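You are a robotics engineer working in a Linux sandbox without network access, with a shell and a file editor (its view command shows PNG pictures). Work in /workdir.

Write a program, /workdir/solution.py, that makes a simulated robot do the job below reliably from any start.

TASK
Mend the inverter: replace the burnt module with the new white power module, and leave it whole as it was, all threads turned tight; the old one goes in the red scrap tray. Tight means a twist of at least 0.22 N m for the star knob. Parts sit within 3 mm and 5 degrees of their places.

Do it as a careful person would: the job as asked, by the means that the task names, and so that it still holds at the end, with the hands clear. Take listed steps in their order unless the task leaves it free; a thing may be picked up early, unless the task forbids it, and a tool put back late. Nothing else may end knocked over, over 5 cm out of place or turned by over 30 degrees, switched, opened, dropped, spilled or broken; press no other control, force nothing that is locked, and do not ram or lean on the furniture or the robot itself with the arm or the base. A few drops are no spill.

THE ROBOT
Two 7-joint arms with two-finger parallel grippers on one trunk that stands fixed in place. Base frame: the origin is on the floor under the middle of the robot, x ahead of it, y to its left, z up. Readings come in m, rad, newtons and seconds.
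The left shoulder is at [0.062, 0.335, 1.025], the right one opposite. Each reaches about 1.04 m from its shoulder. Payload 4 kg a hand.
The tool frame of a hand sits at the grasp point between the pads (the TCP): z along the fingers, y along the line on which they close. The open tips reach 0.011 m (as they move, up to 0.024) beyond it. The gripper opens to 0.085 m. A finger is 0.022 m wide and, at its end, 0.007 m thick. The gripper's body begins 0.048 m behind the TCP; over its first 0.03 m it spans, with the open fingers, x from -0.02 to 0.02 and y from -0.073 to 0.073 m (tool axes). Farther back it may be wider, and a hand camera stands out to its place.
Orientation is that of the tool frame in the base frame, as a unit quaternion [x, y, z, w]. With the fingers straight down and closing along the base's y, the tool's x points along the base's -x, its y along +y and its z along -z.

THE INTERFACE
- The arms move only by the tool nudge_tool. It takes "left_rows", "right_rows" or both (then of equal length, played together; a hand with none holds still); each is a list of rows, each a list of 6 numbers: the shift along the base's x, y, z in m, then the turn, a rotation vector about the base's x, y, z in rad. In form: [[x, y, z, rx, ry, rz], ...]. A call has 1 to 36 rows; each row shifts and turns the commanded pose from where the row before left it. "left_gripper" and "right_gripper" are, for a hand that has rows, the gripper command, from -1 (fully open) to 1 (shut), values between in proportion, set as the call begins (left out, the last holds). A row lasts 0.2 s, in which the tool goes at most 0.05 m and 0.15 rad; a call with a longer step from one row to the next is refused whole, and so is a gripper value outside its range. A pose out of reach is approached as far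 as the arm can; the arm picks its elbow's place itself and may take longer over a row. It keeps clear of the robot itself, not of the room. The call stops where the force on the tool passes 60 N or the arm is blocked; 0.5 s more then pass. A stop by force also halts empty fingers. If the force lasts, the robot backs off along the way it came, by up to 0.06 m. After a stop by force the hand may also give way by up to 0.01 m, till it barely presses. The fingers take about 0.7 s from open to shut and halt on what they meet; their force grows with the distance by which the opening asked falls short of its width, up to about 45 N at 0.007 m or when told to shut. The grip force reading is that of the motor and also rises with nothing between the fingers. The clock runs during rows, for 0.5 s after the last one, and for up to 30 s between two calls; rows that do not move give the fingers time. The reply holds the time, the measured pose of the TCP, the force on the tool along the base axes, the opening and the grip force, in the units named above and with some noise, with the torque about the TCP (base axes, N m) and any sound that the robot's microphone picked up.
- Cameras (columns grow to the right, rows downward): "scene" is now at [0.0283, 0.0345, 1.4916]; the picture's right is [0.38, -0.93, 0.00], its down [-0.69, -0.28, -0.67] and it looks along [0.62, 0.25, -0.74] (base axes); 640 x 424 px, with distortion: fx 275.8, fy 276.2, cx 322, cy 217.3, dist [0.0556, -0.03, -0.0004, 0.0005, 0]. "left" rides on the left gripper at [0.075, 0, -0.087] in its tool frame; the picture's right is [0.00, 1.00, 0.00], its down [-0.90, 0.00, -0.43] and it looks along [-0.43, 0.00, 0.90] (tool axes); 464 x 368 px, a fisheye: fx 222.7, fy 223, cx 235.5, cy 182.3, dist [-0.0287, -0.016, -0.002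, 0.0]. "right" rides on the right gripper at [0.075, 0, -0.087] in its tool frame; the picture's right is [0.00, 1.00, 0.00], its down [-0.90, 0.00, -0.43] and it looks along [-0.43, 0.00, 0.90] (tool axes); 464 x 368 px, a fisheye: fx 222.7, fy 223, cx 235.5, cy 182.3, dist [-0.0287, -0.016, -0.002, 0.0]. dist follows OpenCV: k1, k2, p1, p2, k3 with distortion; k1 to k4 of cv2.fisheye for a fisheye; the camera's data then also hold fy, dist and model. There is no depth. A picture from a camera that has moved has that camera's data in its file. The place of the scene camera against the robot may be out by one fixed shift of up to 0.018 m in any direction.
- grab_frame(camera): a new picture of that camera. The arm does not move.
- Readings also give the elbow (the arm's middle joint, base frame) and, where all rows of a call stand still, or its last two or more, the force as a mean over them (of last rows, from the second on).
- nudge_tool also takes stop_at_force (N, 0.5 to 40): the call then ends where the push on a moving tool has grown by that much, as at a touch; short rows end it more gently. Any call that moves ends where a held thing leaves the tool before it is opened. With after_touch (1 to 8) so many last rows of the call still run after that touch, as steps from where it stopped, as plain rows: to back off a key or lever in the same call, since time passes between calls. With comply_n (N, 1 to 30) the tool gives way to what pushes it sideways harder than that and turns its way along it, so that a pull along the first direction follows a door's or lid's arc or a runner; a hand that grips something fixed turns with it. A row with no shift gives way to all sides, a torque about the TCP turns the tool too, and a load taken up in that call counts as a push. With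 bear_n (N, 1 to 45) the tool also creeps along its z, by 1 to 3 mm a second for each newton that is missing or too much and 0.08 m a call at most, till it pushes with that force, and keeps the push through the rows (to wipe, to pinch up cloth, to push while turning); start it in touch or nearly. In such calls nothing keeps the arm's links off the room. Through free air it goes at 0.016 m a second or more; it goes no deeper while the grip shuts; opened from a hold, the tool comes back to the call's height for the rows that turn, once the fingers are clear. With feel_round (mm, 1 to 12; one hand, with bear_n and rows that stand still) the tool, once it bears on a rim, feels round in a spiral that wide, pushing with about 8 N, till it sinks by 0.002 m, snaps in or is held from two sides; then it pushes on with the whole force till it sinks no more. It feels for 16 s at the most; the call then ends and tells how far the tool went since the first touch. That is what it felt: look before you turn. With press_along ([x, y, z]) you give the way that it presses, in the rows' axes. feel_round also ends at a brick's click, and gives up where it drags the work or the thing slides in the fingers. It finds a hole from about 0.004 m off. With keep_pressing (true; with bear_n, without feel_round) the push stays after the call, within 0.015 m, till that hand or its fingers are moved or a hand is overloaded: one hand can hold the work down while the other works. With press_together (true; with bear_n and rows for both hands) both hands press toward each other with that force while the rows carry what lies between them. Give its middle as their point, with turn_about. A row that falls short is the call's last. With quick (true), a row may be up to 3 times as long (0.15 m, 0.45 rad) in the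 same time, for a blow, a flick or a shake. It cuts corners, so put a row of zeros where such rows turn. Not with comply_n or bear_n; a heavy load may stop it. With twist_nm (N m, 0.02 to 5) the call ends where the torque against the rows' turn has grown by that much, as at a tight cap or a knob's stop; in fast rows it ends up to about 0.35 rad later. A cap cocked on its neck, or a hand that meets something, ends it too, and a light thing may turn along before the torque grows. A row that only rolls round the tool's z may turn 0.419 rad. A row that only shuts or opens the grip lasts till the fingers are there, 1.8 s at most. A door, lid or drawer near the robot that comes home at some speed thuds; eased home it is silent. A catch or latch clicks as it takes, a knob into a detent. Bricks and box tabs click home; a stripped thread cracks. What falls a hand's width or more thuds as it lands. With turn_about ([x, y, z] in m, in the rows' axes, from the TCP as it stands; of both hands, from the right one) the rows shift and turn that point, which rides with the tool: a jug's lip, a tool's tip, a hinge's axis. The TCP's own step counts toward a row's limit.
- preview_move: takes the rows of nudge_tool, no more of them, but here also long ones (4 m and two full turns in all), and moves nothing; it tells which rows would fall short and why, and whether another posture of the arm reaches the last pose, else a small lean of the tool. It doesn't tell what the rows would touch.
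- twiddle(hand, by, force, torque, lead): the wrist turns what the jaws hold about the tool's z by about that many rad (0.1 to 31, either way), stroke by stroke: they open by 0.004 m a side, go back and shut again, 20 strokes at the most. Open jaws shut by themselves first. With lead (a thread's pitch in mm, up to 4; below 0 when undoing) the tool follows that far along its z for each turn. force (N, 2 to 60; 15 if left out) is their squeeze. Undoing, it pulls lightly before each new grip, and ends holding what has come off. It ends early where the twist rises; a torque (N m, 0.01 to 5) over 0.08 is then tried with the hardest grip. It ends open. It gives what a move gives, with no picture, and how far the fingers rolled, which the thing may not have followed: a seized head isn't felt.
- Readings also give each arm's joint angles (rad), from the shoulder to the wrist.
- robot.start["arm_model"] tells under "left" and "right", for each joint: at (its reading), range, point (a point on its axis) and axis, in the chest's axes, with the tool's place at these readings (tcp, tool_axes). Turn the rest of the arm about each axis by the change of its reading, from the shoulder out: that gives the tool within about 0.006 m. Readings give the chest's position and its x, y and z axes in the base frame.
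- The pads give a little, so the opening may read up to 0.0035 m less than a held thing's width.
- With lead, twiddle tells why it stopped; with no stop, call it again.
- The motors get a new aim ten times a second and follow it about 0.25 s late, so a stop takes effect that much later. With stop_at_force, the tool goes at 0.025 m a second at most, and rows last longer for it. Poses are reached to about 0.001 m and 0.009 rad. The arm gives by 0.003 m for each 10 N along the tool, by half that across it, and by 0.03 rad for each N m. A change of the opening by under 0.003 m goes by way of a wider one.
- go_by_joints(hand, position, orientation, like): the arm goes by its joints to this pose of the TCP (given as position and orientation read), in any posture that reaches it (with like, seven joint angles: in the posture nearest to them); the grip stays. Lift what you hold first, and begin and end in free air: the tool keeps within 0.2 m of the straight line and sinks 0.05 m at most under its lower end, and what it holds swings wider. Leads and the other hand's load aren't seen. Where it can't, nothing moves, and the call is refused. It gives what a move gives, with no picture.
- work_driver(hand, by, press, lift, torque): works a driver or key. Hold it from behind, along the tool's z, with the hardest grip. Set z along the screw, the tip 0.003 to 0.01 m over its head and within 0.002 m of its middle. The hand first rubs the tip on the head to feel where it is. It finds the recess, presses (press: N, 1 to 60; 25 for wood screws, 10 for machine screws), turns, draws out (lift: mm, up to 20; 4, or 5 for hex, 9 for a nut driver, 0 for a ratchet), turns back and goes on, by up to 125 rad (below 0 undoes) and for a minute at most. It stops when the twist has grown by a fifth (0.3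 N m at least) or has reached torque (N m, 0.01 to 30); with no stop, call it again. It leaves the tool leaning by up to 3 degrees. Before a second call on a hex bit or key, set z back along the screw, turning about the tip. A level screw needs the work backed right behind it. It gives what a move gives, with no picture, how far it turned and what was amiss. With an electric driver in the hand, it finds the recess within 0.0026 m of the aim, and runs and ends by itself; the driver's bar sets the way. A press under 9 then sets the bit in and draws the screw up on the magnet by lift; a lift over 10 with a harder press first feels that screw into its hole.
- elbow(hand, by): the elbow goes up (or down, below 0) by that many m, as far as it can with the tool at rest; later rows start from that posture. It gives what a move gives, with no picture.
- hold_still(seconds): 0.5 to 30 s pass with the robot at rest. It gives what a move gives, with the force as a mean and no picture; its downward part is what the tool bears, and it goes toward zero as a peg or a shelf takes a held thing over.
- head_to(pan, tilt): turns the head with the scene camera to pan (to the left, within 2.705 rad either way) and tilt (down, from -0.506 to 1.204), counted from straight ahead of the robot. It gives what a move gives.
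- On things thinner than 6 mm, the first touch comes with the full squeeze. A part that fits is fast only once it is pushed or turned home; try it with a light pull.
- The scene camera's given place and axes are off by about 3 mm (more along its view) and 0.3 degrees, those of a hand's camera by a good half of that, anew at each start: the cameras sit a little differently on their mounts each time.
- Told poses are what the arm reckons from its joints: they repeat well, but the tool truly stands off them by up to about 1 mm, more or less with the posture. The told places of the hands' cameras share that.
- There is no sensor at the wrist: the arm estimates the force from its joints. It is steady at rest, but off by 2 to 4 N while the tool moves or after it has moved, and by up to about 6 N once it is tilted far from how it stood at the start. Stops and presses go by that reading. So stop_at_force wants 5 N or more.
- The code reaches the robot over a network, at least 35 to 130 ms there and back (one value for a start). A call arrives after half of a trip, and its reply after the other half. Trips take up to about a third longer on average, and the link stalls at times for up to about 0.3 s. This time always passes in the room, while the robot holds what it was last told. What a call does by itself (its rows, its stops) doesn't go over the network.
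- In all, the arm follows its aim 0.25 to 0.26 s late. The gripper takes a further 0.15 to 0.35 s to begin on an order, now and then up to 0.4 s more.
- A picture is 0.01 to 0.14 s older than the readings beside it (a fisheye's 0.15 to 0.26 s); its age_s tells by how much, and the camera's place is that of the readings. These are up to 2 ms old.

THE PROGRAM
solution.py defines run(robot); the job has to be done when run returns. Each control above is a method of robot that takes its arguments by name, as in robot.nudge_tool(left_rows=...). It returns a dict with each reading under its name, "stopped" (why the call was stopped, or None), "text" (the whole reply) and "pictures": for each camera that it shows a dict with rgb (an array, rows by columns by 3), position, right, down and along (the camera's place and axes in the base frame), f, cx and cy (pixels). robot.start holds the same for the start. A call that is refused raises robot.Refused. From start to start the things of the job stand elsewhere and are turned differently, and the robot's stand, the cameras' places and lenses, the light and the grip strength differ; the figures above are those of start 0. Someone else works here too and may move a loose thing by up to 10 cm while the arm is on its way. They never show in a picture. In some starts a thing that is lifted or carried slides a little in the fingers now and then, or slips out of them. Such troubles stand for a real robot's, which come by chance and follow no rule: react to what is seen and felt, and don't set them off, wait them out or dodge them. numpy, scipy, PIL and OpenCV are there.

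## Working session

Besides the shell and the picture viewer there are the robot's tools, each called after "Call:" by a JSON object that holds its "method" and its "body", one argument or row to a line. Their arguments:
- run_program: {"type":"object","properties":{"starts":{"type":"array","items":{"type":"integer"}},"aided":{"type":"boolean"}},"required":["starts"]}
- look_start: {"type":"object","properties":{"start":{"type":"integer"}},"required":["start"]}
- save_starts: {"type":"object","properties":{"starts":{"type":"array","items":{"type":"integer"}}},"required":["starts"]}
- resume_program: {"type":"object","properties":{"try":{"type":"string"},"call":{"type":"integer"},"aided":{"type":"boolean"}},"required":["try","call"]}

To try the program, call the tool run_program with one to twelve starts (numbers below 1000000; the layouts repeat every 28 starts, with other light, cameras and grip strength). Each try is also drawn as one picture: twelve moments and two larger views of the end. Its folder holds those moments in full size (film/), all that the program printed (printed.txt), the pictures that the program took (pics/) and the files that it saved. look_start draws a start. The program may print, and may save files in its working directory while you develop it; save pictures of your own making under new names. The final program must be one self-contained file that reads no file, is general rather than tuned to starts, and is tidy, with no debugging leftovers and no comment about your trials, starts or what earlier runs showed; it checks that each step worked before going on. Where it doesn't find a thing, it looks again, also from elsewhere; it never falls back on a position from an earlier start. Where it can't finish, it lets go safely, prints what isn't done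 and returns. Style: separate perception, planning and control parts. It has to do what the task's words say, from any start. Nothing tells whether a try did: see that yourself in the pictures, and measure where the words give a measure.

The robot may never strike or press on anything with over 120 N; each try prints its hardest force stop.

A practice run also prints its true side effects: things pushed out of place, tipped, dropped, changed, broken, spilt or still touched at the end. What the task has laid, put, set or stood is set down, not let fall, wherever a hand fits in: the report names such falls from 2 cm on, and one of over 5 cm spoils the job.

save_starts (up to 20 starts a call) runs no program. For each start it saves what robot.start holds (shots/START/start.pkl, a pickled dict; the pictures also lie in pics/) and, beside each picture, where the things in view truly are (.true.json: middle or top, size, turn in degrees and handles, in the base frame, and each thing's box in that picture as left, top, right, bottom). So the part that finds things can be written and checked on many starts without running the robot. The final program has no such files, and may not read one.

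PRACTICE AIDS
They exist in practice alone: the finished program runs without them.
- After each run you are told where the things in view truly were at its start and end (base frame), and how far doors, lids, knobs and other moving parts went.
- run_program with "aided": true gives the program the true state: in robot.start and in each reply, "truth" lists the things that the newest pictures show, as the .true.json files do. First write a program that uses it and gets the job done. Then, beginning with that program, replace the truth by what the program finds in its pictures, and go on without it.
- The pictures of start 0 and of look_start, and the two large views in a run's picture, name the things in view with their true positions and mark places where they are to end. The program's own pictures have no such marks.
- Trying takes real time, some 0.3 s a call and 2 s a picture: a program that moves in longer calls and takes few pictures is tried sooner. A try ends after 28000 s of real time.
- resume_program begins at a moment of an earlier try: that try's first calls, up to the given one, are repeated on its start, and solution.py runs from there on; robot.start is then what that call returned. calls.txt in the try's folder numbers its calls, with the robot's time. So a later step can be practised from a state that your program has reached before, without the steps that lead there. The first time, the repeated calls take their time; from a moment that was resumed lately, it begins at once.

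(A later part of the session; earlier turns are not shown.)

View /tmp/m.png

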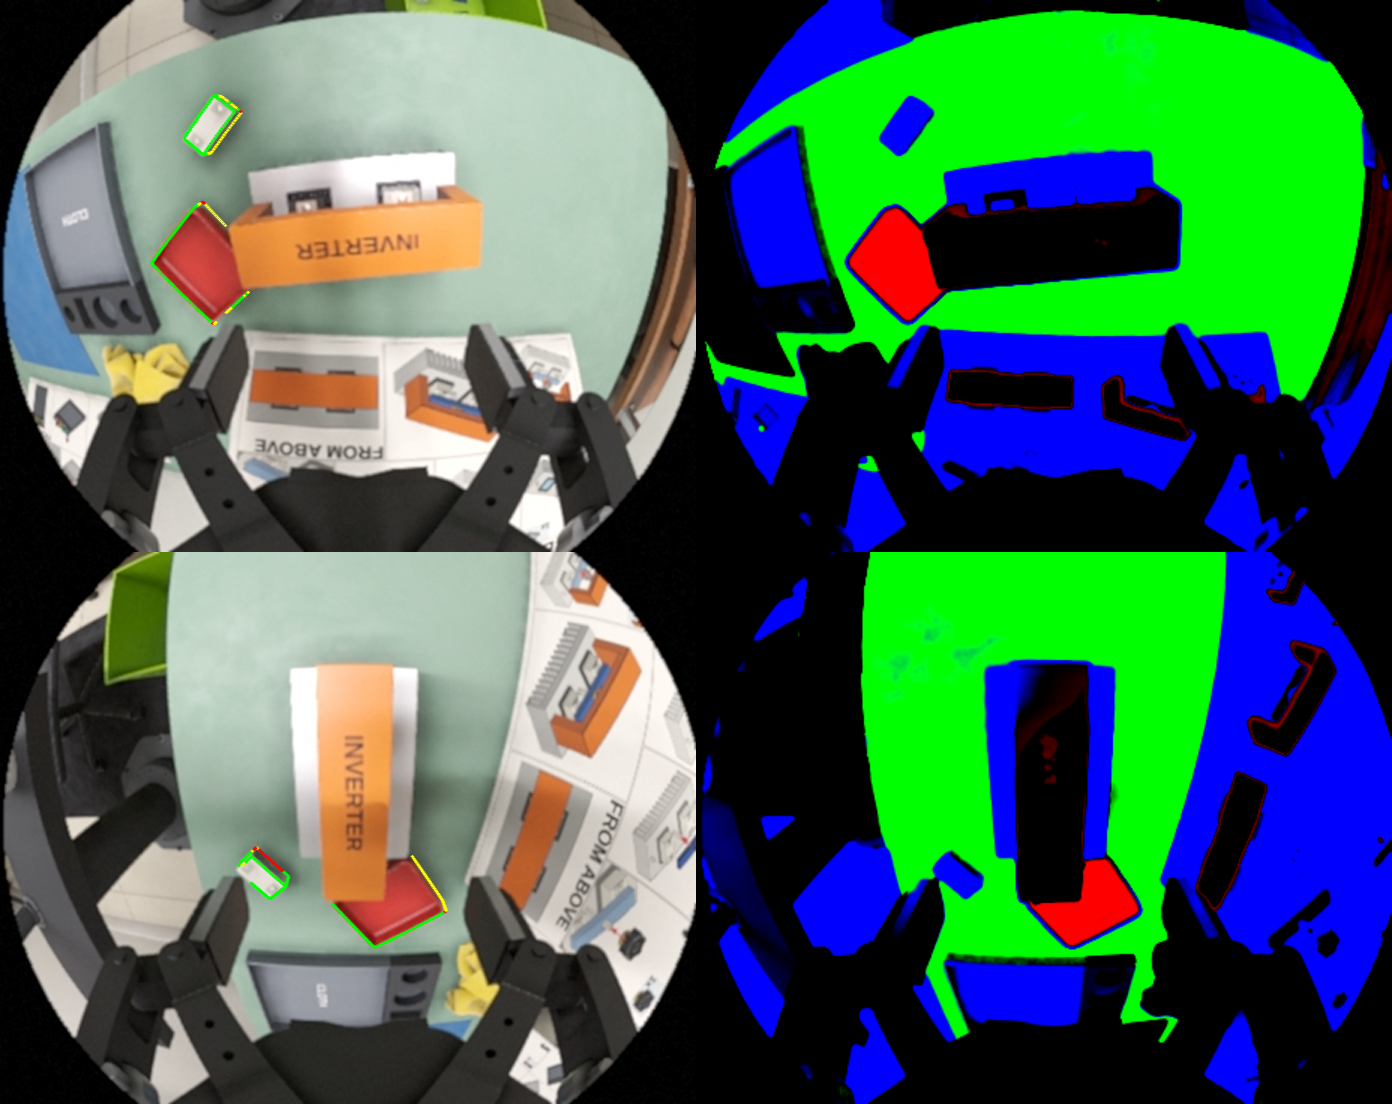

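```bash
cd /workdir && cat dev/build.sh && wc -l dev/p*.py && cat dev/p1_geometry.py
```

```text
#!/bin/bash
# build.sh dev|final
cd /workdir/dev; cat p1_geometry.py p2_perception.py p3_planning.py p4_control.py p5_job.py > ../solution.py
[ "$1" = dev ] && cat p9_dev.py >> ../solution.py
python3 -m py_compile ../solution.py && wc -l ../solution.py; rm -rf ../__pycache__
  236 dev/p1_geometry.py
  332 dev/p2_perception.py
  133 dev/p3_planning.py
  132 dev/p4_control.py
  475 dev/p5_job.py
   63 dev/p9_dev.py
 1371 total
"""Mend the inverter: swap the burnt power module for the new one and put all back together.

The file has five parts: geometry, perception, planning, control and the job itself.
All lengths are in m and all angles in rad. A pose is a 4 x 4 matrix in the base frame.
"""
from dataclasses import dataclass

import cv2
import numpy as np
from scipy import ndimage
from scipy.optimize import least_squares
from scipy.spatial import ConvexHull
from scipy.spatial.transform import Rotation

# ======================================================================================
# Geometry: poses, and the shapes of the parts and of the hand
# ======================================================================================

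X, Y, Z = np.eye(3)


def pose(position=(0, 0, 0), turn=(0, 0, 0)):
    """The pose with this position and this rotation vector."""
    result = np.eye(4)
    result[:3, :3] = cv2.Rodrigues(np.array(turn, float))[0]
    result[:3, 3] = position
    return result


def inverse(frame):
    return np.linalg.inv(frame)


def apply(frame, points):
    return np.asarray(points) @ frame[:3, :3].T + frame[:3, 3]


def stepped(frame, step):
    """The pose shifted by step[:3] and turned about its own origin by step[3:], in base axes."""
    result = pose(turn=step[3:]) @ frame
    result[:3, 3] = frame[:3, 3] + step[:3]
    return result


def step_between(first, second):
    turn = Rotation.from_matrix(second[:3, :3] @ first[:3, :3].T).as_rotvec()
    return np.r_[second[:3, 3] - first[:3, 3], turn]


def raised(frame, height):
    return pose(height * Z) @ frame


def level_with(frame, other):
    return raised(frame, other[2, 3] - frame[2, 3])


def yaw_of(frame):
    return np.arctan2(frame[1, 0], frame[0, 0])


def tilt_of(frame):
    return np.arccos(np.clip(frame[2, 2], -1, 1))


def distance(first, second):
    return np.linalg.norm(first[:3, 3] - second[:3, 3])


def wrapped(angle, period=2 * np.pi):
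    return (angle + period / 2) % period - period / 2


def unit(vectors):
    return vectors / np.linalg.norm(vectors, axis=-1, keepdims=True)


def fingers_down(position, yaw):
    """The tool pose with the fingers straight down; at yaw 0 they close along the base's y."""
    return pose(position, yaw * Z) @ pose(turn=np.pi * Y)


class Prism:
    """A convex, counter-clockwise outline along the first two axes, drawn out along the third.

    One with a colour is matched against pictures ("any": by its edges alone); one without only
    hides things and takes room.
    """

    def __init__(self, outline, low, high, colour=None, axes=(X, Y, Z)):
        count = len(outline)
        bottom = np.column_stack([outline, np.full(count, low)]) @ axes
        top = np.column_stack([outline, np.full(count, high)]) @ axes
        sides = unit(np.cross(np.roll(bottom, -1, axis=0) - bottom, axes[2]))
        self.colour = colour
        self.corners = np.vstack([bottom, top])
        self.normals = np.vstack([sides, -axes[2], axes[2]])
        self.offsets = np.r_[np.sum(sides * bottom, axis=1), -low, high]
        points, tangents, faces = [], [], []
        for i, j in zip(range(count), np.roll(range(count), -1)):
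            for start, end, other in ((bottom[i], bottom[j], count), (top[i], top[j], count + 1),
                                      (bottom[j], top[j], j)):
                samples = int(np.linalg.norm(end - start) / 0.003 + 0.7)
                points += [start + (end - start) * (k + 0.5) / samples for k in range(samples)]
                tangents += [unit(end - start)] * samples
                faces += [(i, other)] * samples
        self.edge_points, self.edge_tangents, self.edge_faces = map(np.array, (points, tangents, faces))

    def rim(self, eye):
        """Points of the outline that is seen from the eye, and the way outward at each."""
        facing = (self.normals @ eye > self.offsets)[self.edge_faces]
        on_rim = facing[:, 0] != facing[:, 1]
        points = self.edge_points[on_rim]
        across = unit(np.cross(self.edge_tangents[on_rim], points - eye))
        outward = np.sum(across * (points - self.corners.mean(axis=0)), axis=1, keepdims=True)
        return points, across * np.sign(outward)

    def gap(self, points):
        """About how far the points lie outside the prism (below 0: inside)."""
        return np.max(points @ self.normals.T - self.offsets, axis=-1)

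    def hides(self, eye, points, margin):
        """Which of the lines from the eye to the points pass through the prism, grown by margin."""
        room = self.offsets + margin - self.normals @ eye
        rate = (points - eye) @ self.normals.T
        reach = room / np.where(np.abs(rate) < 1e-12, 1e-12, rate)
        enter = np.max(np.where(rate < 0, reach, 0), axis=1)
        leave = np.min(np.where(rate >= 0, reach, 1), axis=1)
        return np.maximum(enter, 0) < np.minimum(leave, 1)


def block(x, y, z, colour=None):
    """A box given by its spans along the three axes."""
    (x0, x1), (y0, y1) = sorted(x), sorted(y)
    return Prism([(x0, y0), (x1, y0), (x1, y1), (x0, y1)], *sorted(z), colour)


def slab(length, width, low, high, colour=None, x=0.0):
    return block((x - length / 2, x + length / 2), (-width / 2, width / 2), (low, high), colour)


def rod(radius, low, high, colour=None, x=0.0, y=0.0, sides=12):
    angles = np.arange(sides) * 2 * np.pi / sides
    return Prism(np.column_stack([x + radius * np.cos(angles), y + radius * np.sin(angles)]), low, high, colour)


@dataclass(eq=False)
class Shape:
    """A rigid body: its origin is in the middle of its foot, and x runs along its length."""
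    prisms: list
    size: tuple = (0, 0, 0)
    colour: str = None
    period: float = np.pi          # it looks the same after this turn about z

    @property
    def points(self):
        return np.vstack([prism.edge_points[::2] for prism in self.prisms])


PLATE = 0.043                      # heights above the foot of the heat sink
STUD_TOP = 0.087
SEATS = (-0.036, 0.036)            # places of the two modules along the heat sink

SINK = Shape([slab(0.1695, 0.0998, PLATE - 0.0002, PLATE, "pale"), slab(0.169, 0.099, 0, PLATE - 0.001),
              *[slab(0.0355, 0.0573, PLATE, PLATE + 0.0065, x=x) for x in SEATS],
              *[rod(0.003, PLATE, PLATE + 0.01, x=x, sides=6) for x in (-0.075, 0.075)],
              rod(0.004, PLATE, STUD_TOP, sides=6)], (0.17, 0.1, PLATE), "pale")
GUARD = Shape([slab(0.168, 0.046, 0.05, 0.065, "orange"),
               *[slab(0.016, 0.046, 0, 0.05, "orange", x) for x in (-0.076, 0.076)]],
              (0.168, 0.046, 0.065), "orange")
KNOB = Shape([rod(0.0142, 0.009, 0.023, "dark", sides=18), rod(0.008, 0, 0.009),
              *[rod(0.0047, 0.009, 0.0225, "dark", 0.0128 * np.cos(a), 0.0128 * np.sin(a))
                for a in np.arange(6) * np.pi / 3]], (0.035, 0.032, 0.023), "dark", np.pi / 3)
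BAR = Shape([slab(0.104, 0.02, 0, 0.01, "blue")], (0.104, 0.02, 0.01), "blue")
WHITE_MODULE, BURNT_MODULE = (
    Shape([slab(0.0495, 0.027, 0.002, 0.0217, colour), slab(0.0495, 0.027, 0.0218, 0.022, "any"),
           slab(0.05, 0.028, 0, 0.001), *[rod(0.003, 0.022, 0.025, x=x, sides=6) for x in (-0.018, 0.018)]],
          (0.05, 0.028, 0.022), colour) for colour in ("pale", "dark"))
TRAY = Shape([slab(0.099, 0.089, 0.001, 0.0215, "red")], (0.1, 0.09, 0.022), "red")

SINK_NAME = "heat sink"


def tip_reach(opening):
    """How far the fingertips reach beyond the TCP: they swing on links."""
    return np.sqrt(0.0575 ** 2 - (opening / 2 - 0.0055) ** 2) - 0.033


def hand_shape(opening):
    """The gripper in its tool frame: the body, and each finger's pad, back and links."""
    inner, tip = opening / 2, tip_reach(opening)
    prisms = [block((-0.03, 0.03), (-0.04, 0.04), (-0.15, -0.056))]
    for side in (-1, 1):
        axes = (side * Y, Z, side * X)
        pad = [(inner, tip), (inner, tip - 0.0375), (inner + 0.007, tip - 0.0375), (inner + 0.007, tip)]
        back = [(inner + 0.007, tip - 0.016), (inner + 0.007, tip - 0.045), (inner + 0.019, tip - 0.045),
                (inner + 0.014, tip - 0.018)]
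        links = [(inner + 0.001, tip - 0.045), (0.006, -0.085), (0.075, -0.085), (inner + 0.03, tip - 0.047)]
        prisms += [Prism(outline, -half, half, None, axes)
                   for outline, half in ((pad, 0.011), (back, 0.011), (links, 0.02))]
    return Shape(prisms)


def pad_faces(opening):
    """The rubber faces of the two pads, which serve to calibrate the hand's camera."""
    inner, tip = opening / 2 - 0.0006, tip_reach(opening) - 0.0022
    prisms = []
    for side in (-1, 1):
        prisms += [block((-0.0096, 0.0096), (side * inner, side * (inner + 0.007)), (tip - 0.035, tip), "dark"),
                   block((0, 0.02), (side * inner, side * (inner + 0.02)), (tip - 0.06, tip - 0.004))]
    return Shape(prisms)


@dataclass(eq=False)
class Thing:
    name: str
    shape: Shape
    frame: np.ndarray

    def hides(self, eye, points, margin=0.0):
        local = inverse(self.frame)
        eye, points = apply(local, eye), apply(local, points)
        return np.any([prism.hides(eye, points, margin) for prism in self.shape.prisms], axis=0)

    def gap(self, points):
        points = apply(inverse(self.frame), points)
        return np.min([prism.gap(points) for prism in self.shape.prisms], axis=0)

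    def floor_gap(self, points):
        """About how far the points lie outside the thing as seen from above."""
        corners = apply(self.frame, np.vstack([prism.corners for prism in self.shape.prisms]))
        sides = ConvexHull(corners[:, :2]).equations
        return np.max(points[..., :2] @ sides[:, :2].T + sides[:, 2], axis=-1)

    def at(self, frame):
        return Thing(self.name, self.shape, frame)
```

```bash
cd /workdir && cat dev/p2_perception.py
```

```text
# ======================================================================================
# Perception: colours, cameras, and fitting the shapes to pictures
# ======================================================================================

def ramp(value, start, end):
    """0 at start, 1 at end, and straight between."""
    return np.clip((value - start) / (end - start), 0, 1)


def colour_maps(rgb):
    """How surely each pixel has each colour. The green bench serves as the colour reference."""
    smooth = cv2.GaussianBlur(rgb, (0, 0), 0.9) + 4
    red, blue = np.log(smooth[..., 0] / smooth[..., 1]), np.log(smooth[..., 2] / smooth[..., 1])
    light = smooth.max(axis=2)
    green = (-0.6 < red + blue) & (red + blue < -0.22) & (np.abs(red - blue) < 0.4) & (light > 60)
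    if not green.any():
        green = light > 0
    red, blue, light = red - np.median(red[green]), blue - np.median(blue[green]), light / np.median(light[green])
    lit = ramp(light, 0.15, 0.25)
    return {
        "bench": np.min([ramp(red, 0.1, 0.04), ramp(red, -0.3, -0.2), ramp(blue, 0.15, 0.08),
                         ramp(blue, -0.3, -0.2), ramp(light, 0.25, 0.35)], axis=0),
        "pale": np.min([ramp(red, 0.03, 0.11), ramp(red, 0.5, 0.4), ramp(blue, -0.2, -0.1),
                        ramp(blue, 0.4, 0.3), ramp(light, 0.35, 0.55)], axis=0),
        "dark": np.min([ramp(light, 0.8, 0.5), ramp(red, 1.0, 0.7), ramp(blue - red, 0.6, 0.4),
                        np.maximum(ramp(red + blue, -0.05, 0.1), 1 - lit)], axis=0),
        "orange": np.min([ramp(red, 0.3, 0.45), ramp(red - blue, 0.25, 0.5), ramp(red + blue, 0.9, 0.6), lit], axis=0),
        "red": np.min([ramp(red, 0.5, 1.1), ramp(blue, -0.45, -0.25), lit], axis=0),
        "blue": np.min([ramp(blue - red, 0.2, 0.7), ramp(blue, 0.2, 0.4), lit], axis=0),
        "any": np.ones_like(light),
    }


def sample(image, pixels):
    """The image's values at these pixels, of any array shape."""
    where = np.ascontiguousarray(pixels, np.float32).reshape(len(pixels), -1, 2)
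    return cv2.remap(image, where, None, cv2.INTER_LINEAR).reshape(pixels.shape[:-1] + image.shape[2:])


class View:
    """A picture with its camera. For a hand's camera, also the tool's pose and the opening."""

    def __init__(self, picture, tool=None, opening=None):
        self.rgb = np.asarray(picture["rgb"], np.float32)
        self.colours = {name: image.astype(np.float32) for name, image in colour_maps(self.rgb).items()}
        self.tool, self.opening = tool, opening
        self.hand = None if tool is None else Thing("hand", hand_shape(opening), tool)
        self.eye = self.told_eye = np.asarray(picture["position"])
        self.axes = self.told_axes = Rotation.from_matrix(
            [picture["right"], picture["down"], picture["along"]]).as_matrix()
        self.focal = np.array([picture["f"], picture.get("fy", picture["f"])])
        self.centre = np.array([picture["cx"], picture["cy"]])
        self.dist = np.r_[picture.get("dist", []), np.zeros(5)][:5]
        self.fisheye = picture.get("model") == "fisheye"

    def remount(self, error):
        """Allow for the camera sitting off its told place by this shift and turn, in tool axes."""
        shift, turn = error.reshape(2, 3) @ self.tool[:3, :3].T
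        self.eye, self.axes = self.told_eye + shift, self.told_axes @ pose(turn=-turn)[:3, :3]
        return self

    def project(self, points):
        x, y, z = np.moveaxis((points - self.eye) @ self.axes.T, -1, 0)
        if self.fisheye:
            radius = np.hypot(x, y) + 1e-12
            angle = np.minimum(np.arctan2(radius, z), 1.5)
            scale = angle * np.polyval([*self.dist[3::-1], 1], angle ** 2) / radius
            return np.stack([x * scale, y * scale], axis=-1) * self.focal + self.centre
        k1, k2, p1, p2, k3 = self.dist
        x, y = x / np.maximum(z, 1e-6), y / np.maximum(z, 1e-6)
        square = np.minimum(x * x + y * y, 2.5)
        scale = np.polyval([k3, k2, k1, 1], square)
        return np.stack([x * scale + 2 * p1 * x * y + p2 * (square + 2 * x * x),
                         y * scale + 2 * p2 * x * y + p1 * (square + 2 * y * y)], axis=-1) * self.focal + self.centre

    def shows(self, points, others=(), past_hand=True):
        """Which points are in the picture and hidden neither by the hand nor by the other things."""
        pixels = self.project(points)
        seen = np.all((pixels > 4) & (pixels < np.array(self.rgb.shape[1::-1]) - 5), axis=1)
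        if self.fisheye:
            seen &= np.linalg.norm(pixels - self.centre, axis=1) < 0.99 * self.focal[0]
        if self.hand and past_hand:
            seen &= ~self.hand.hides(self.eye, points, 0.001)
        for other in others:
            seen &= ~other.hides(self.eye, points, 0.0005)
        return seen


@dataclass
class Outline:
    """The points of a thing's outline that a view should show."""
    points: np.ndarray             # in the thing's own frame
    pixels: np.ndarray
    normals: np.ndarray            # outward, in the picture
    colours: np.ndarray
    visible: float                 # their share of the whole outline

    def profiles(self, view, steps):
        """For each point, how far the pixels at these steps outward have the thing's colour."""
        result = np.zeros((len(self.points), len(steps)))
        where = self.pixels[:, None] + steps[:, None] * self.normals[:, None]
        for colour in set(self.colours):
            result[self.colours == colour] = sample(view.colours[colour], where[self.colours == colour])
        return result


def outline_of(view, thing, others=()):
    eye = apply(inverse(thing.frame), view.eye)
    rims = [(prism.colour, *prism.rim(eye)) for prism in thing.shape.prisms if prism.colour]
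    colours = np.concatenate([[colour] * len(points) for colour, points, _ in rims])
    points, outward = (np.vstack([rim[k] for rim in rims]) for k in (1, 2))
    outward *= np.linalg.norm(points - eye, axis=1, keepdims=True) / view.focal[0]
    beyond = eye + 2 * (points + outward - eye)
    keep = np.ones(len(points), bool)
    for prism in thing.shape.prisms:
        keep &= ~prism.hides(eye, points, -0.0003)
        keep &= ~(prism.hides(eye, beyond, 0) & (colours == prism.colour))
    whole = max(keep.sum(), 1)
    for side in (-2, 2):
        keep &= view.shows(apply(thing.frame, points + side * outward), others, thing.name != "pads")
    points, outward = points[keep], outward[keep]
    pixels = view.project(apply(thing.frame, points))
    normals = unit(view.project(apply(thing.frame, points + outward)) - pixels)
    return Outline(points, pixels, normals, colours[keep], keep.sum() / whole)


def find_edges(view, outline, reach):
    """How many pixels outward of each outline point the picture has the edge (nan: nowhere in reach)."""
    steps = np.arange(-reach - 3, reach + 3.1, 0.5)
    drop = ndimage.correlate1d(outline.profiles(view, steps), np.r_[np.ones(6), 0, -np.ones(6)] / 6)[:, 6:-6]
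    steps = steps[6:-6]
    best = np.argmax((drop + 0.01) * (1 - 0.4 * (steps / reach) ** 2), axis=1)
    near = steps[best][:, None] + np.arange(-2.5, 2.6, 0.25)
    rgb = sample(view.rgb, outline.pixels[:, None] + near[..., None] * outline.normals[:, None])
    slope = np.linalg.norm(rgb[:, 4:] - rgb[:, :-4], axis=2)
    weight = np.maximum(slope - 0.6 * slope.max(axis=1, keepdims=True), 0) + 1e-9
    edges = np.sum(weight * near[:, 2:-2], axis=1) / weight.sum(axis=1)
    found = np.where(outline.colours == "any", slope.max(axis=1) > 10, drop[np.arange(len(best)), best] > 0.3)
    return np.where(found, edges, np.nan)


@dataclass
class Fit:
    """A pose found for a thing, and how well the pictures bear it out."""
    frame: np.ndarray
    visible: float = 0.0           # the share of the outline that nothing hides
    confirmed: float = 0.0         # the share of that which lies on an edge of the right colour
    refuted: float = 0.0           # and which has a wrong colour on its inside

    @property
    def score(self):
        return (self.confirmed - self.refuted) * min(self.visible / 0.8, 1)


ON_LEVEL = np.array([0.05, 0.05, 1e-6, 1e-6, 1e-6, 0.5])       # how far a pose may be off, per axis
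UPRIGHT = np.array([0.05, 0.05, 0.05, 1e-6, 1e-6, 0.5])
IN_PLACE = np.array([0.001, 0.001, 1e-6, 1e-6, 1e-6, 0.01])
PLUMB = np.array([1e-6, 1e-6, 0.01, 1e-6, 1e-6, 1e-6])
ANY_POSE = np.array([0.05, 0.05, 0.01, 0.1, 0.1, 0.5])


def edge_misfit(view, thing, others, reach):
    """Match the outline to the picture. Gives the errors as a function of the thing's pose."""
    outline = outline_of(view, thing, others)
    edges = find_edges(view, outline, reach) if len(outline.points) else np.zeros(0)
    found = ~np.isnan(edges)
    points, normals = outline.points[found], outline.normals[found]
    targets = outline.pixels[found] + edges[found, None] * normals

    def errors(frame):
        off = np.sum((view.project(apply(frame, points)) - targets) * normals, axis=1) / (0.25 * reach)
        return np.sign(off) * np.sqrt(np.log1p(off ** 2))      # so that stray edges count little
    return errors


def fit_pose(views, thing, others=(), spread=ON_LEVEL, reaches=(8, 5, 3, 2)):
    """Move the thing until its outline lies on the edges in the views."""
    step, frame = np.zeros(6), thing.frame
    for reach in reaches:
        misfits = [edge_misfit(view, thing.at(frame), others, reach) for view in views]

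        def errors(scaled):
            moved = stepped(thing.frame, scaled * spread)
            return np.concatenate([scaled, *[misfit(moved) for misfit in misfits]])

        step = least_squares(errors, step, method="lm", max_nfev=100).x
        frame = stepped(thing.frame, step * spread)
    return rate_pose(views, thing.at(frame), others)


def rate_pose(views, thing, others=()):
    confirmed, refuted, visible = [], [], 0.0
    for view in views:
        outline = outline_of(view, thing, others)
        coloured = outline.colours != "any"
        if coloured.any():
            visible = max(visible, outline.visible)
            confirmed += list(np.abs(find_edges(view, outline, 2)[coloured]) < 1.5)
            refuted += list(outline.profiles(view, np.array([-1.0, -2.0, -3.0]))[coloured].max(axis=1) < 0.3)
    return Fit(thing.frame, visible, np.mean(confirmed), np.mean(refuted)) if refuted else Fit(thing.frame)


def calibrate(views, thing):
    """The camera's error on its mount and the thing's pose, from views all round it and of the pads."""
    spread = np.r_[0.002, 0.002, 0.004, 0.003, 0.003, 0.003, UPRIGHT]
    values = np.zeros(12)
    for reach in (8, 6, 4, 3, 2, 2):
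        misfits = []
        for view in views:
            view.remount((values * spread)[:6])
            misfits.append((edge_misfit(view, thing.at(stepped(thing.frame, (values * spread)[6:])), (), reach),
                            edge_misfit(view, Thing("pads", pad_faces(view.opening), view.tool), (), reach)))

        def errors(scaled):
            mount, step = np.split(scaled * spread, 2)
            result = [scaled]
            for view, (of_thing, of_pads) in zip(views, misfits):
                view.remount(mount)
                result += [0.5 * of_thing(stepped(thing.frame, step)), of_pads(view.tool)]
            return np.concatenate(result)

        values = least_squares(errors, values, method="lm", max_nfev=200).x
    mount, step = np.split(values * spread, 2)
    return mount, rate_pose([view.remount(mount) for view in views], thing.at(stepped(thing.frame, step)))


def level_grid(centre, radius, cell):
    steps = np.arange(-radius, radius + cell / 2, cell)
    return centre + np.stack(np.meshgrid(steps, steps, [0.0], indexing="ij"), axis=-1)[:, :, 0]


def likely_spots(view, thing, others, radius):
    """Places within radius of the thing where a patch of its colour and size stands out."""
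    length, width, height = thing.shape.size
    cell = 0.004
    grid = level_grid(apply(thing.frame, 0.7 * height * Z), radius + length, cell)
    seen = view.shows(grid.reshape(-1, 3), others).reshape(grid.shape[:2])
    colour = sample(view.colours[thing.shape.colour], view.project(grid)) * seen
    clutter = (1 - sample(view.colours["bench"], view.project(grid))) * seen
    scale = 0.3 * np.sqrt(length * width) / cell
    contrast = ndimage.gaussian_filter(colour, scale) - ndimage.gaussian_filter((colour + clutter) / 2, 2.5 * scale)
    peaks = (contrast == ndimage.maximum_filter(contrast, int(3 * scale))) & (contrast > 0.1)
    spots = grid[peaks][np.argsort(-contrast[peaks])]
    spots = spots - (apply(thing.frame, 0.7 * height * Z) - thing.frame[:3, 3])
    return [spot for spot in spots if np.linalg.norm(spot - thing.frame[:3, 3]) < radius][:5]


def rough_poses(view, thing, spot):
    """The turns about the vertical, and shifts from the spot, at which the outline matches best."""
    length, width, height = thing.shape.size
    colour = cv2.GaussianBlur(view.colours[thing.shape.colour], (0, 0), 1.2)
    shifts = level_grid(np.zeros(3), 0.25 * length, 0.025 * length).reshape(-1, 3)
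    middle = spot + 0.7 * height * Z
    offsets = (view.project(middle + shifts) - view.project(middle))[:, None]
    period = thing.shape.period if tilt_of(thing.frame) < 0.1 else 2 * np.pi
    rated = []
    for yaw in np.arange(0, period, np.pi / 24):
        frame = stepped(thing.frame, np.r_[spot - thing.frame[:3, 3], yaw * Z])
        outline = outline_of(view, thing.at(frame))
        if outline.visible > 0.4:
            use = np.flatnonzero(outline.colours == thing.shape.colour)[::2]
            pixels, normals = outline.pixels[use] + offsets, 2 * outline.normals[use]
            drop = np.mean(sample(colour, pixels - normals) - sample(colour, pixels + normals), axis=1)
            rated.append((drop.max() * outline.visible, pose(shifts[np.argmax(drop)]) @ frame))
    return sorted(rated, key=lambda pair: -pair[0])[:2]


def search(views, thing, others, radius, spread=ON_LEVEL):
    """The best fit for the thing within radius of its given place, turned any way about the vertical."""
    fits = [fit_pose(views, thing, others, spread)]
    for view in views:
        rough = [pair for spot in likely_spots(view, thing, others, radius) for pair in rough_poses(view, thing, spot)]
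        for _, frame in sorted(rough, key=lambda pair: -pair[0])[:3]:
            fits.append(fit_pose(views, thing.at(frame), others, spread))
    return max(fits, key=lambda fit: fit.score)


def slide_of(view, thing):
    """The fit of a held thing that may have slid straight down between the fingers."""
    drops = np.arange(0, 0.4 * thing.shape.size[2], 0.004)
    fits = [fit_pose([view], thing.at(raised(thing.frame, -drop)), (), PLUMB, (4, 3, 2)) for drop in drops]
    return max(fits, key=lambda fit: fit.confirmed - fit.refuted - 10 * distance(fit.frame, thing.frame))


def darkness(view, thing):
    """How dark the top of the thing is, from 0 to 1."""
    top = level_grid(thing.shape.size[2] * Z, 0.4 * thing.shape.size[1], 0.002)
    return sample(view.colours["dark"], view.project(apply(thing.frame, top))).mean()


class Scene:
    """What is known of the workplace: the things, which of them sit on the heat sink, and the bare bench."""

    CELL = 0.005

    def __init__(self, sink_frame):
        self.level = sink_frame[2, 3]
        self.things = {SINK_NAME: Thing(SINK_NAME, SINK, sink_frame)}
        self.mounted = set()
        self.grid = level_grid(sink_frame[:3, 3], 0.45, self.CELL)
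        self.bare = np.zeros(self.grid.shape[:2], bool)

    @property
    def sink(self):
        return self.things[SINK_NAME]

    def others(self, *names):
        return [thing for name, thing in self.things.items() if name not in names]

    def put(self, thing, mounted=False):
        if thing.name == SINK_NAME:
            for name in self.mounted:
                self.things[name] = self.things[name].at(thing.frame @ inverse(self.sink.frame) @ self.things[name].frame)
        self.things[thing.name] = thing
        self.mounted = self.mounted | {thing.name} if mounted else self.mounted - {thing.name}

    def remove(self, name):
        self.things.pop(name, None)
        self.mounted.discard(name)

    def map_bench(self, view, load=()):
        """Note where the view shows bare bench, and where something else."""
        points = self.grid.reshape(-1, 3)
        seen = view.shows(points, [*self.others(), *load]) & (unit(view.eye - points)[:, 2] > 0.4)
        seen = seen.reshape(self.bare.shape)
        self.bare[seen] = sample(view.colours["bench"], view.project(self.grid))[seen] > 0.5

    def cells_of(self, points):
        cells = np.rint((points[..., :2] - self.grid[0, 0, :2]) / self.CELL).astype(int)
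        return tuple(np.moveaxis(np.clip(cells, 0, len(self.bare) - 1), -1, 0))
```

```bash
cd /workdir && cat dev/p3_planning.py dev/p4_control.py
```

```text
# ======================================================================================
# Planning: grips, places and paths
# ======================================================================================

WRIST_LIMIT = 2.85                 # of the last joint, with a margin
CAMERA = block((0.03, 0.105), (-0.025, 0.025), (-0.13, -0.072))


@dataclass(frozen=True)
class Grip:
    angle: float                   # of the closing line against the part's length
    width: float
    tip_height: float              # of the fingertips above the part's foot
    opening: float                 # of the fingers before and after


MODULE_GRIPS = (Grip(0, 0.05, 0.01, 0.066), Grip(np.pi / 2, 0.028, 0.01, 0.044))
GRIPS = {                          # only the first grip of each part serves to fit it
    GUARD: (Grip(np.pi / 2, 0.046, 0.036, 0.07),),
    KNOB: (Grip(np.pi / 2, 0.032, 0.006, 0.054),),
    BAR: (Grip(np.pi / 2, 0.02, 0.003, 0.04),),
    WHITE_MODULE: MODULE_GRIPS,
    BURNT_MODULE: MODULE_GRIPS,
}


@dataclass
class Posture:
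    """What the planner needs to know of the arm."""
    tool: np.ndarray
    wrist: float                   # the angle of the last joint
    shoulder: np.ndarray

    def turn_to(self, goal):
        """The turn about the vertical that leads to the goal within the wrist's range, and the wrist's angle there."""
        bearings = [np.arctan2(*(frame[:3, 3] - self.shoulder)[1::-1]) for frame in (self.tool, goal)]
        turns = wrapped(yaw_of(goal) - yaw_of(self.tool)) + np.array([-2, 0, 2]) * np.pi
        wrists = self.wrist - turns + 0.85 * (bearings[1] - bearings[0])
        best = np.argmin(10 * np.maximum(np.abs(wrists) - WRIST_LIMIT, 0) + 0.1 * np.abs(turns))
        return turns[best], wrists[best]

    def awkwardness(self, goal):
        turn, wrist = self.turn_to(goal)
        return 0.02 * abs(turn) + 0.05 * abs(wrist + 1) + 20 * max(abs(wrist) - WRIST_LIMIT + 0.2, 0)

    def within_reach(self, goal):
        """The goal, with the fingers leaning outward as far as is needed for the arm to get there."""
        axis = unit(np.cross(goal[:3, 3] - self.shoulder, Z))
        for lean in np.arange(0, 0.7, 0.02):
            leaning = stepped(goal, np.r_[0, 0, 0, lean * axis])
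            if np.linalg.norm(apply(leaning, -0.31 * Z) - self.shoulder) < 0.727:
                break
        return leaning


def hand_points(opening):
    return np.vstack([hand_shape(opening).points, CAMERA.edge_points[::2]])


def clearance(points, things):
    return min(thing.gap(points).min() for thing in things)


def crowding(scene, tool, opening, spared):
    """A cost for how near the hand comes to the known things, and to whatever else may stand about."""
    points = apply(tool, hand_points(opening))
    unknown = ~scene.bare & np.all([thing.floor_gap(scene.grid) > 0.01 for thing in scene.others()], axis=0)
    depth = ndimage.distance_transform_edt(unknown)[scene.cells_of(points)] * scene.CELL
    heights = np.where(depth > 0.006, 0.02 + 2 * depth, 0)
    overlap = np.maximum(np.minimum(heights, 0.25) - (points[:, 2] - scene.level), 0).mean()
    gap = clearance(points, scene.others(spared))
    return min(40 * overlap, 0.8) + 1000 * max(0.002 - gap, 0)


def plan_grip(scene, thing, posture):
    """The best grip for the thing where it lies, and the tool's pose for it."""
    options = []
    for rank, grip in enumerate(GRIPS[thing.shape]):
        position = apply(thing.frame, (grip.tip_height + tip_reach(grip.width)) * Z)
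        for turn in np.arange(0, 2 * np.pi - 0.01, thing.shape.period):
            tool = posture.within_reach(fingers_down(position, yaw_of(thing.frame) + grip.angle - np.pi / 2 + turn))
            cost = 1.5 * rank + posture.awkwardness(tool) + crowding(scene, tool, grip.opening, thing.name)
            options.append((cost, grip, tool))
    return min(options, key=lambda option: option[0])[1:]


def plan_release(scene, places, load, opening, posture):
    """Of these poses for the held part, the one that the hand serves best."""
    def cost(place):
        tool = place @ inverse(load.frame)
        return posture.awkwardness(tool) + crowding(scene, tool, opening, load.name)
    return min(places, key=cost)


def plan_parking(scene, thing, posture):
    """A place on the bare bench, near the inverter and with room for the hand, or None."""
    bare = ndimage.binary_closing(scene.bare)
    for other in scene.others(thing.name):
        bare &= other.floor_gap(scene.grid) > 0.005
    room = ndimage.distance_transform_edt(bare) * scene.CELL
    length, width, _ = thing.shape.size
    upright = pose(turn=yaw_of(thing.frame) * Z)
    spine = apply(upright, np.linspace(-0.5, 0.5, 7)[:, None] * (length - width / 2) * X)
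    room = np.min([room[scene.cells_of(scene.grid + point)] for point in spine], axis=0) - width / 2
    reach = np.linalg.norm((scene.grid - posture.shoulder)[..., :2], axis=-1)
    cost = np.linalg.norm(scene.grid - thing.frame[:3, 3], axis=-1) - 8 * np.minimum(room, 0.06)
    cost[(room < 0.025) | (reach > 0.67) | (reach < 0.4)] = np.inf
    if np.isinf(cost.min()):
        return None
    return pose(scene.grid[np.unravel_index(np.argmin(cost), cost.shape)]) @ upright


def straight_path(start, goal, pace, turn=0.0):
    """Poses from the start to the goal, at most pace apart, with this turn about the vertical on the way."""
    twist = np.r_[0, 0, 0, turn * Z]
    step = step_between(start, stepped(goal, -twist))
    count = int(max(np.linalg.norm(step[:3]) / pace, (abs(turn) + np.linalg.norm(step[3:])) / 0.14)) + 1
    return [stepped(stepped(start, share * step), share * twist) for share in np.arange(1, count + 1) / count]


def plan_crossing(scene, posture, start, goal, points):
    """A path up and across to over the goal, as low as the points that ride with the tool allow."""
    turn, _ = posture.turn_to(goal)
    floor = scene.level + (0.075 if np.linalg.norm(step_between(start, goal)[:2]) > 0.03 else 0.01)
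    for height in max(start[2, 3], goal[2, 3]) + np.arange(0, 0.2, 0.005):
        ends = [raised(end, height - end[2, 3]) for end in (start, goal)]
        swept = np.vstack([apply(frame, points) for frame in [ends[0], *straight_path(*ends, 0.01, turn)]])
        if swept[:, 2].min() > floor and clearance(swept, scene.others()) > 0.01:
            break
    ends = [posture.within_reach(end) for end in ends]
    return straight_path(start, ends[0], 0.02) + straight_path(*ends, 0.03, turn)


# ======================================================================================
# Control: checked moves of the left arm
# ======================================================================================

class Mishap(Exception):
    """A step went wrong, but may be tried again."""


class Slipped(Mishap):
    """The held part has left the fingers."""


class Failure(Exception):
    """The job cannot go on."""


class Arm:
    TOUCH = 7.0                    # N: the push that counts as a touch
    PITCH = 1.25                   # mm a turn, of the knob's thread
    ELBOW_UP = [0.2, 0.8, 0.4, 1.1, -0.3, 1.3, -1.4]

    def __init__(self, robot):
        self.robot = robot
        self.shoulder = np.array(robot.start["arm_model"]["left"]["point"][1]) + robot.start["chest position"]
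        self.held_width = None
        self.snaps = 0             # how many have been heard
        self.camera_error = np.zeros(6)
        self.read(robot.start)

    def read(self, reply, aim=None):
        """Take in a reply. Without an aim, or after a stop, later moves start from the measured pose."""
        self.tool = pose(reply["left_position"], Rotation.from_quat(reply["left_orientation"]).as_rotvec())
        self.opening = reply["left_gripper_width"]
        self.joints = np.array(reply["left_joint angles"])
        self.stopped = reply["stopped"] or ""
        self.snaps += "snap" in reply["text"]
        self.aim = self.tool if aim is None or self.stopped else aim
        if self.held_width and (self.opening < self.held_width - 0.006 or "left the tool" in self.stopped):
            self.held_width = None
            raise Slipped("it slipped out of the fingers")

    @property
    def posture(self):
        return Posture(self.tool, self.joints[6], self.shoulder)

    def follow(self, path, **options):
        """Go through the poses. Tells whether that ran to its end."""
        for first in range(0, len(path), 36):
            poses = path[first:first + 36]
            rows = [step_between(a, b).tolist() for a, b in zip([self.aim, *poses], poses)]
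            reply = self.robot.nudge_tool(left_rows=rows, **options)
            self.read(reply, None if "bear_n" in options else poses[-1])
            if "row's line" in self.stopped and "stop_at_force" in options:
                self.aim = level_with(poses[-1], self.tool)
            if self.stopped:
                return False
        return True

    def travel(self, path, **options):
        """Follow a path through free air. What is off at its end is made good in the next move."""
        if not self.follow([*path, path[-1]], **options):
            raise Mishap("the arm met something on its way")
        off = step_between(self.tool, path[-1])
        if np.linalg.norm(off[:3]) > 0.012 or np.linalg.norm(off[3:]) > 0.06:
            self.aim = self.tool
            raise Mishap("the arm did not get to its goal")
        self.aim = stepped(self.aim, -0.5 * off)

    def descend(self, goal):
        """Come down to the goal through what should be free air."""
        self.travel(straight_path(level_with(goal, self.aim), goal, 0.005), stop_at_force=15)

    def rise(self, height, **options):
        return self.follow(straight_path(self.aim, raised(self.aim, height), 0.005), **options)

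    def lower_to(self, goal, force=TOUCH):
        """Go straight down to the goal or to a firm touch. Tells how far above the goal the tool ends."""
        for _ in range(3):
            before = self.tool[2, 3]
            path = straight_path(level_with(goal, self.aim), goal, 0.004)
            if self.follow(path, stop_at_force=force) or before - self.tool[2, 3] < 0.001:
                break
        return self.tool[2, 3] - goal[2, 3]

    def set_down(self, goal):
        """Lower the held part until it rests. Tells how far above the goal the tool then is."""
        return self.lower_to(raised(goal, -0.012)) - 0.012

    def feel_for_hole(self):
        self.follow([self.aim] * 3, bear_n=8, feel_round=4)

    def open_to(self, width):
        self.held_width = None
        self.follow([self.aim], left_gripper=float(np.clip(1 - 2 * width / 0.085, -1, 1)))

    def grasp(self, width):
        self.follow([self.aim], left_gripper=1)
        if not -0.004 < self.opening - width < 0.005:
            raise Mishap("the fingers did not close on it")
        self.held_width = self.opening

    def look(self):
        picture = self.robot.grab_frame(camera="left")["pictures"]["left"]
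        return View(picture, self.tool, self.opening).remount(self.camera_error)

    def take_posture(self, goal):
        """Go to the goal by the joints, with the elbow up and the wrist well inside its range."""
        self.read(self.robot.go_by_joints(hand="left", position=goal[:3, 3].tolist(), like=self.ELBOW_UP,
                                          orientation=Rotation.from_matrix(goal[:3, :3]).as_quat().tolist()))

    def wrench(self, angle, torque):
        """Turn the held knob slowly, pressing the heat sink to the bench. Tells whether the torque was met."""
        step = np.r_[0, 0, 0, angle / 30 * Z]
        path = [stepped(self.aim, count * step) for count in range(1, 31)]
        return not self.follow(path, bear_n=15, twist_nm=torque) and "torque" in self.stopped

    def spin(self, angle, **options):
        """Run the knob along its thread, down for an angle above 0. Tells how far the fingers rolled."""
        self.held_width = None
        reply = self.robot.twiddle(hand="left", by=angle, lead=np.sign(angle) * self.PITCH, force=15, **options)
        self.read(reply)
        return reply["fingers rolled"]


def stow_right_arm(robot):
    """Take the idle arm out of the way, in front of its own shoulder."""
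    shoulder = np.array(robot.start["arm_model"]["right"]["point"][1]) + robot.start["chest position"]
    shift = shoulder + [0.27, 0.03, 0.055] - robot.start["right_position"]
    count = int(np.linalg.norm(shift) / 0.04) + 1
    robot.nudge_tool(right_rows=[[*(shift / count).tolist(), 0, 0, 0]] * count)
```

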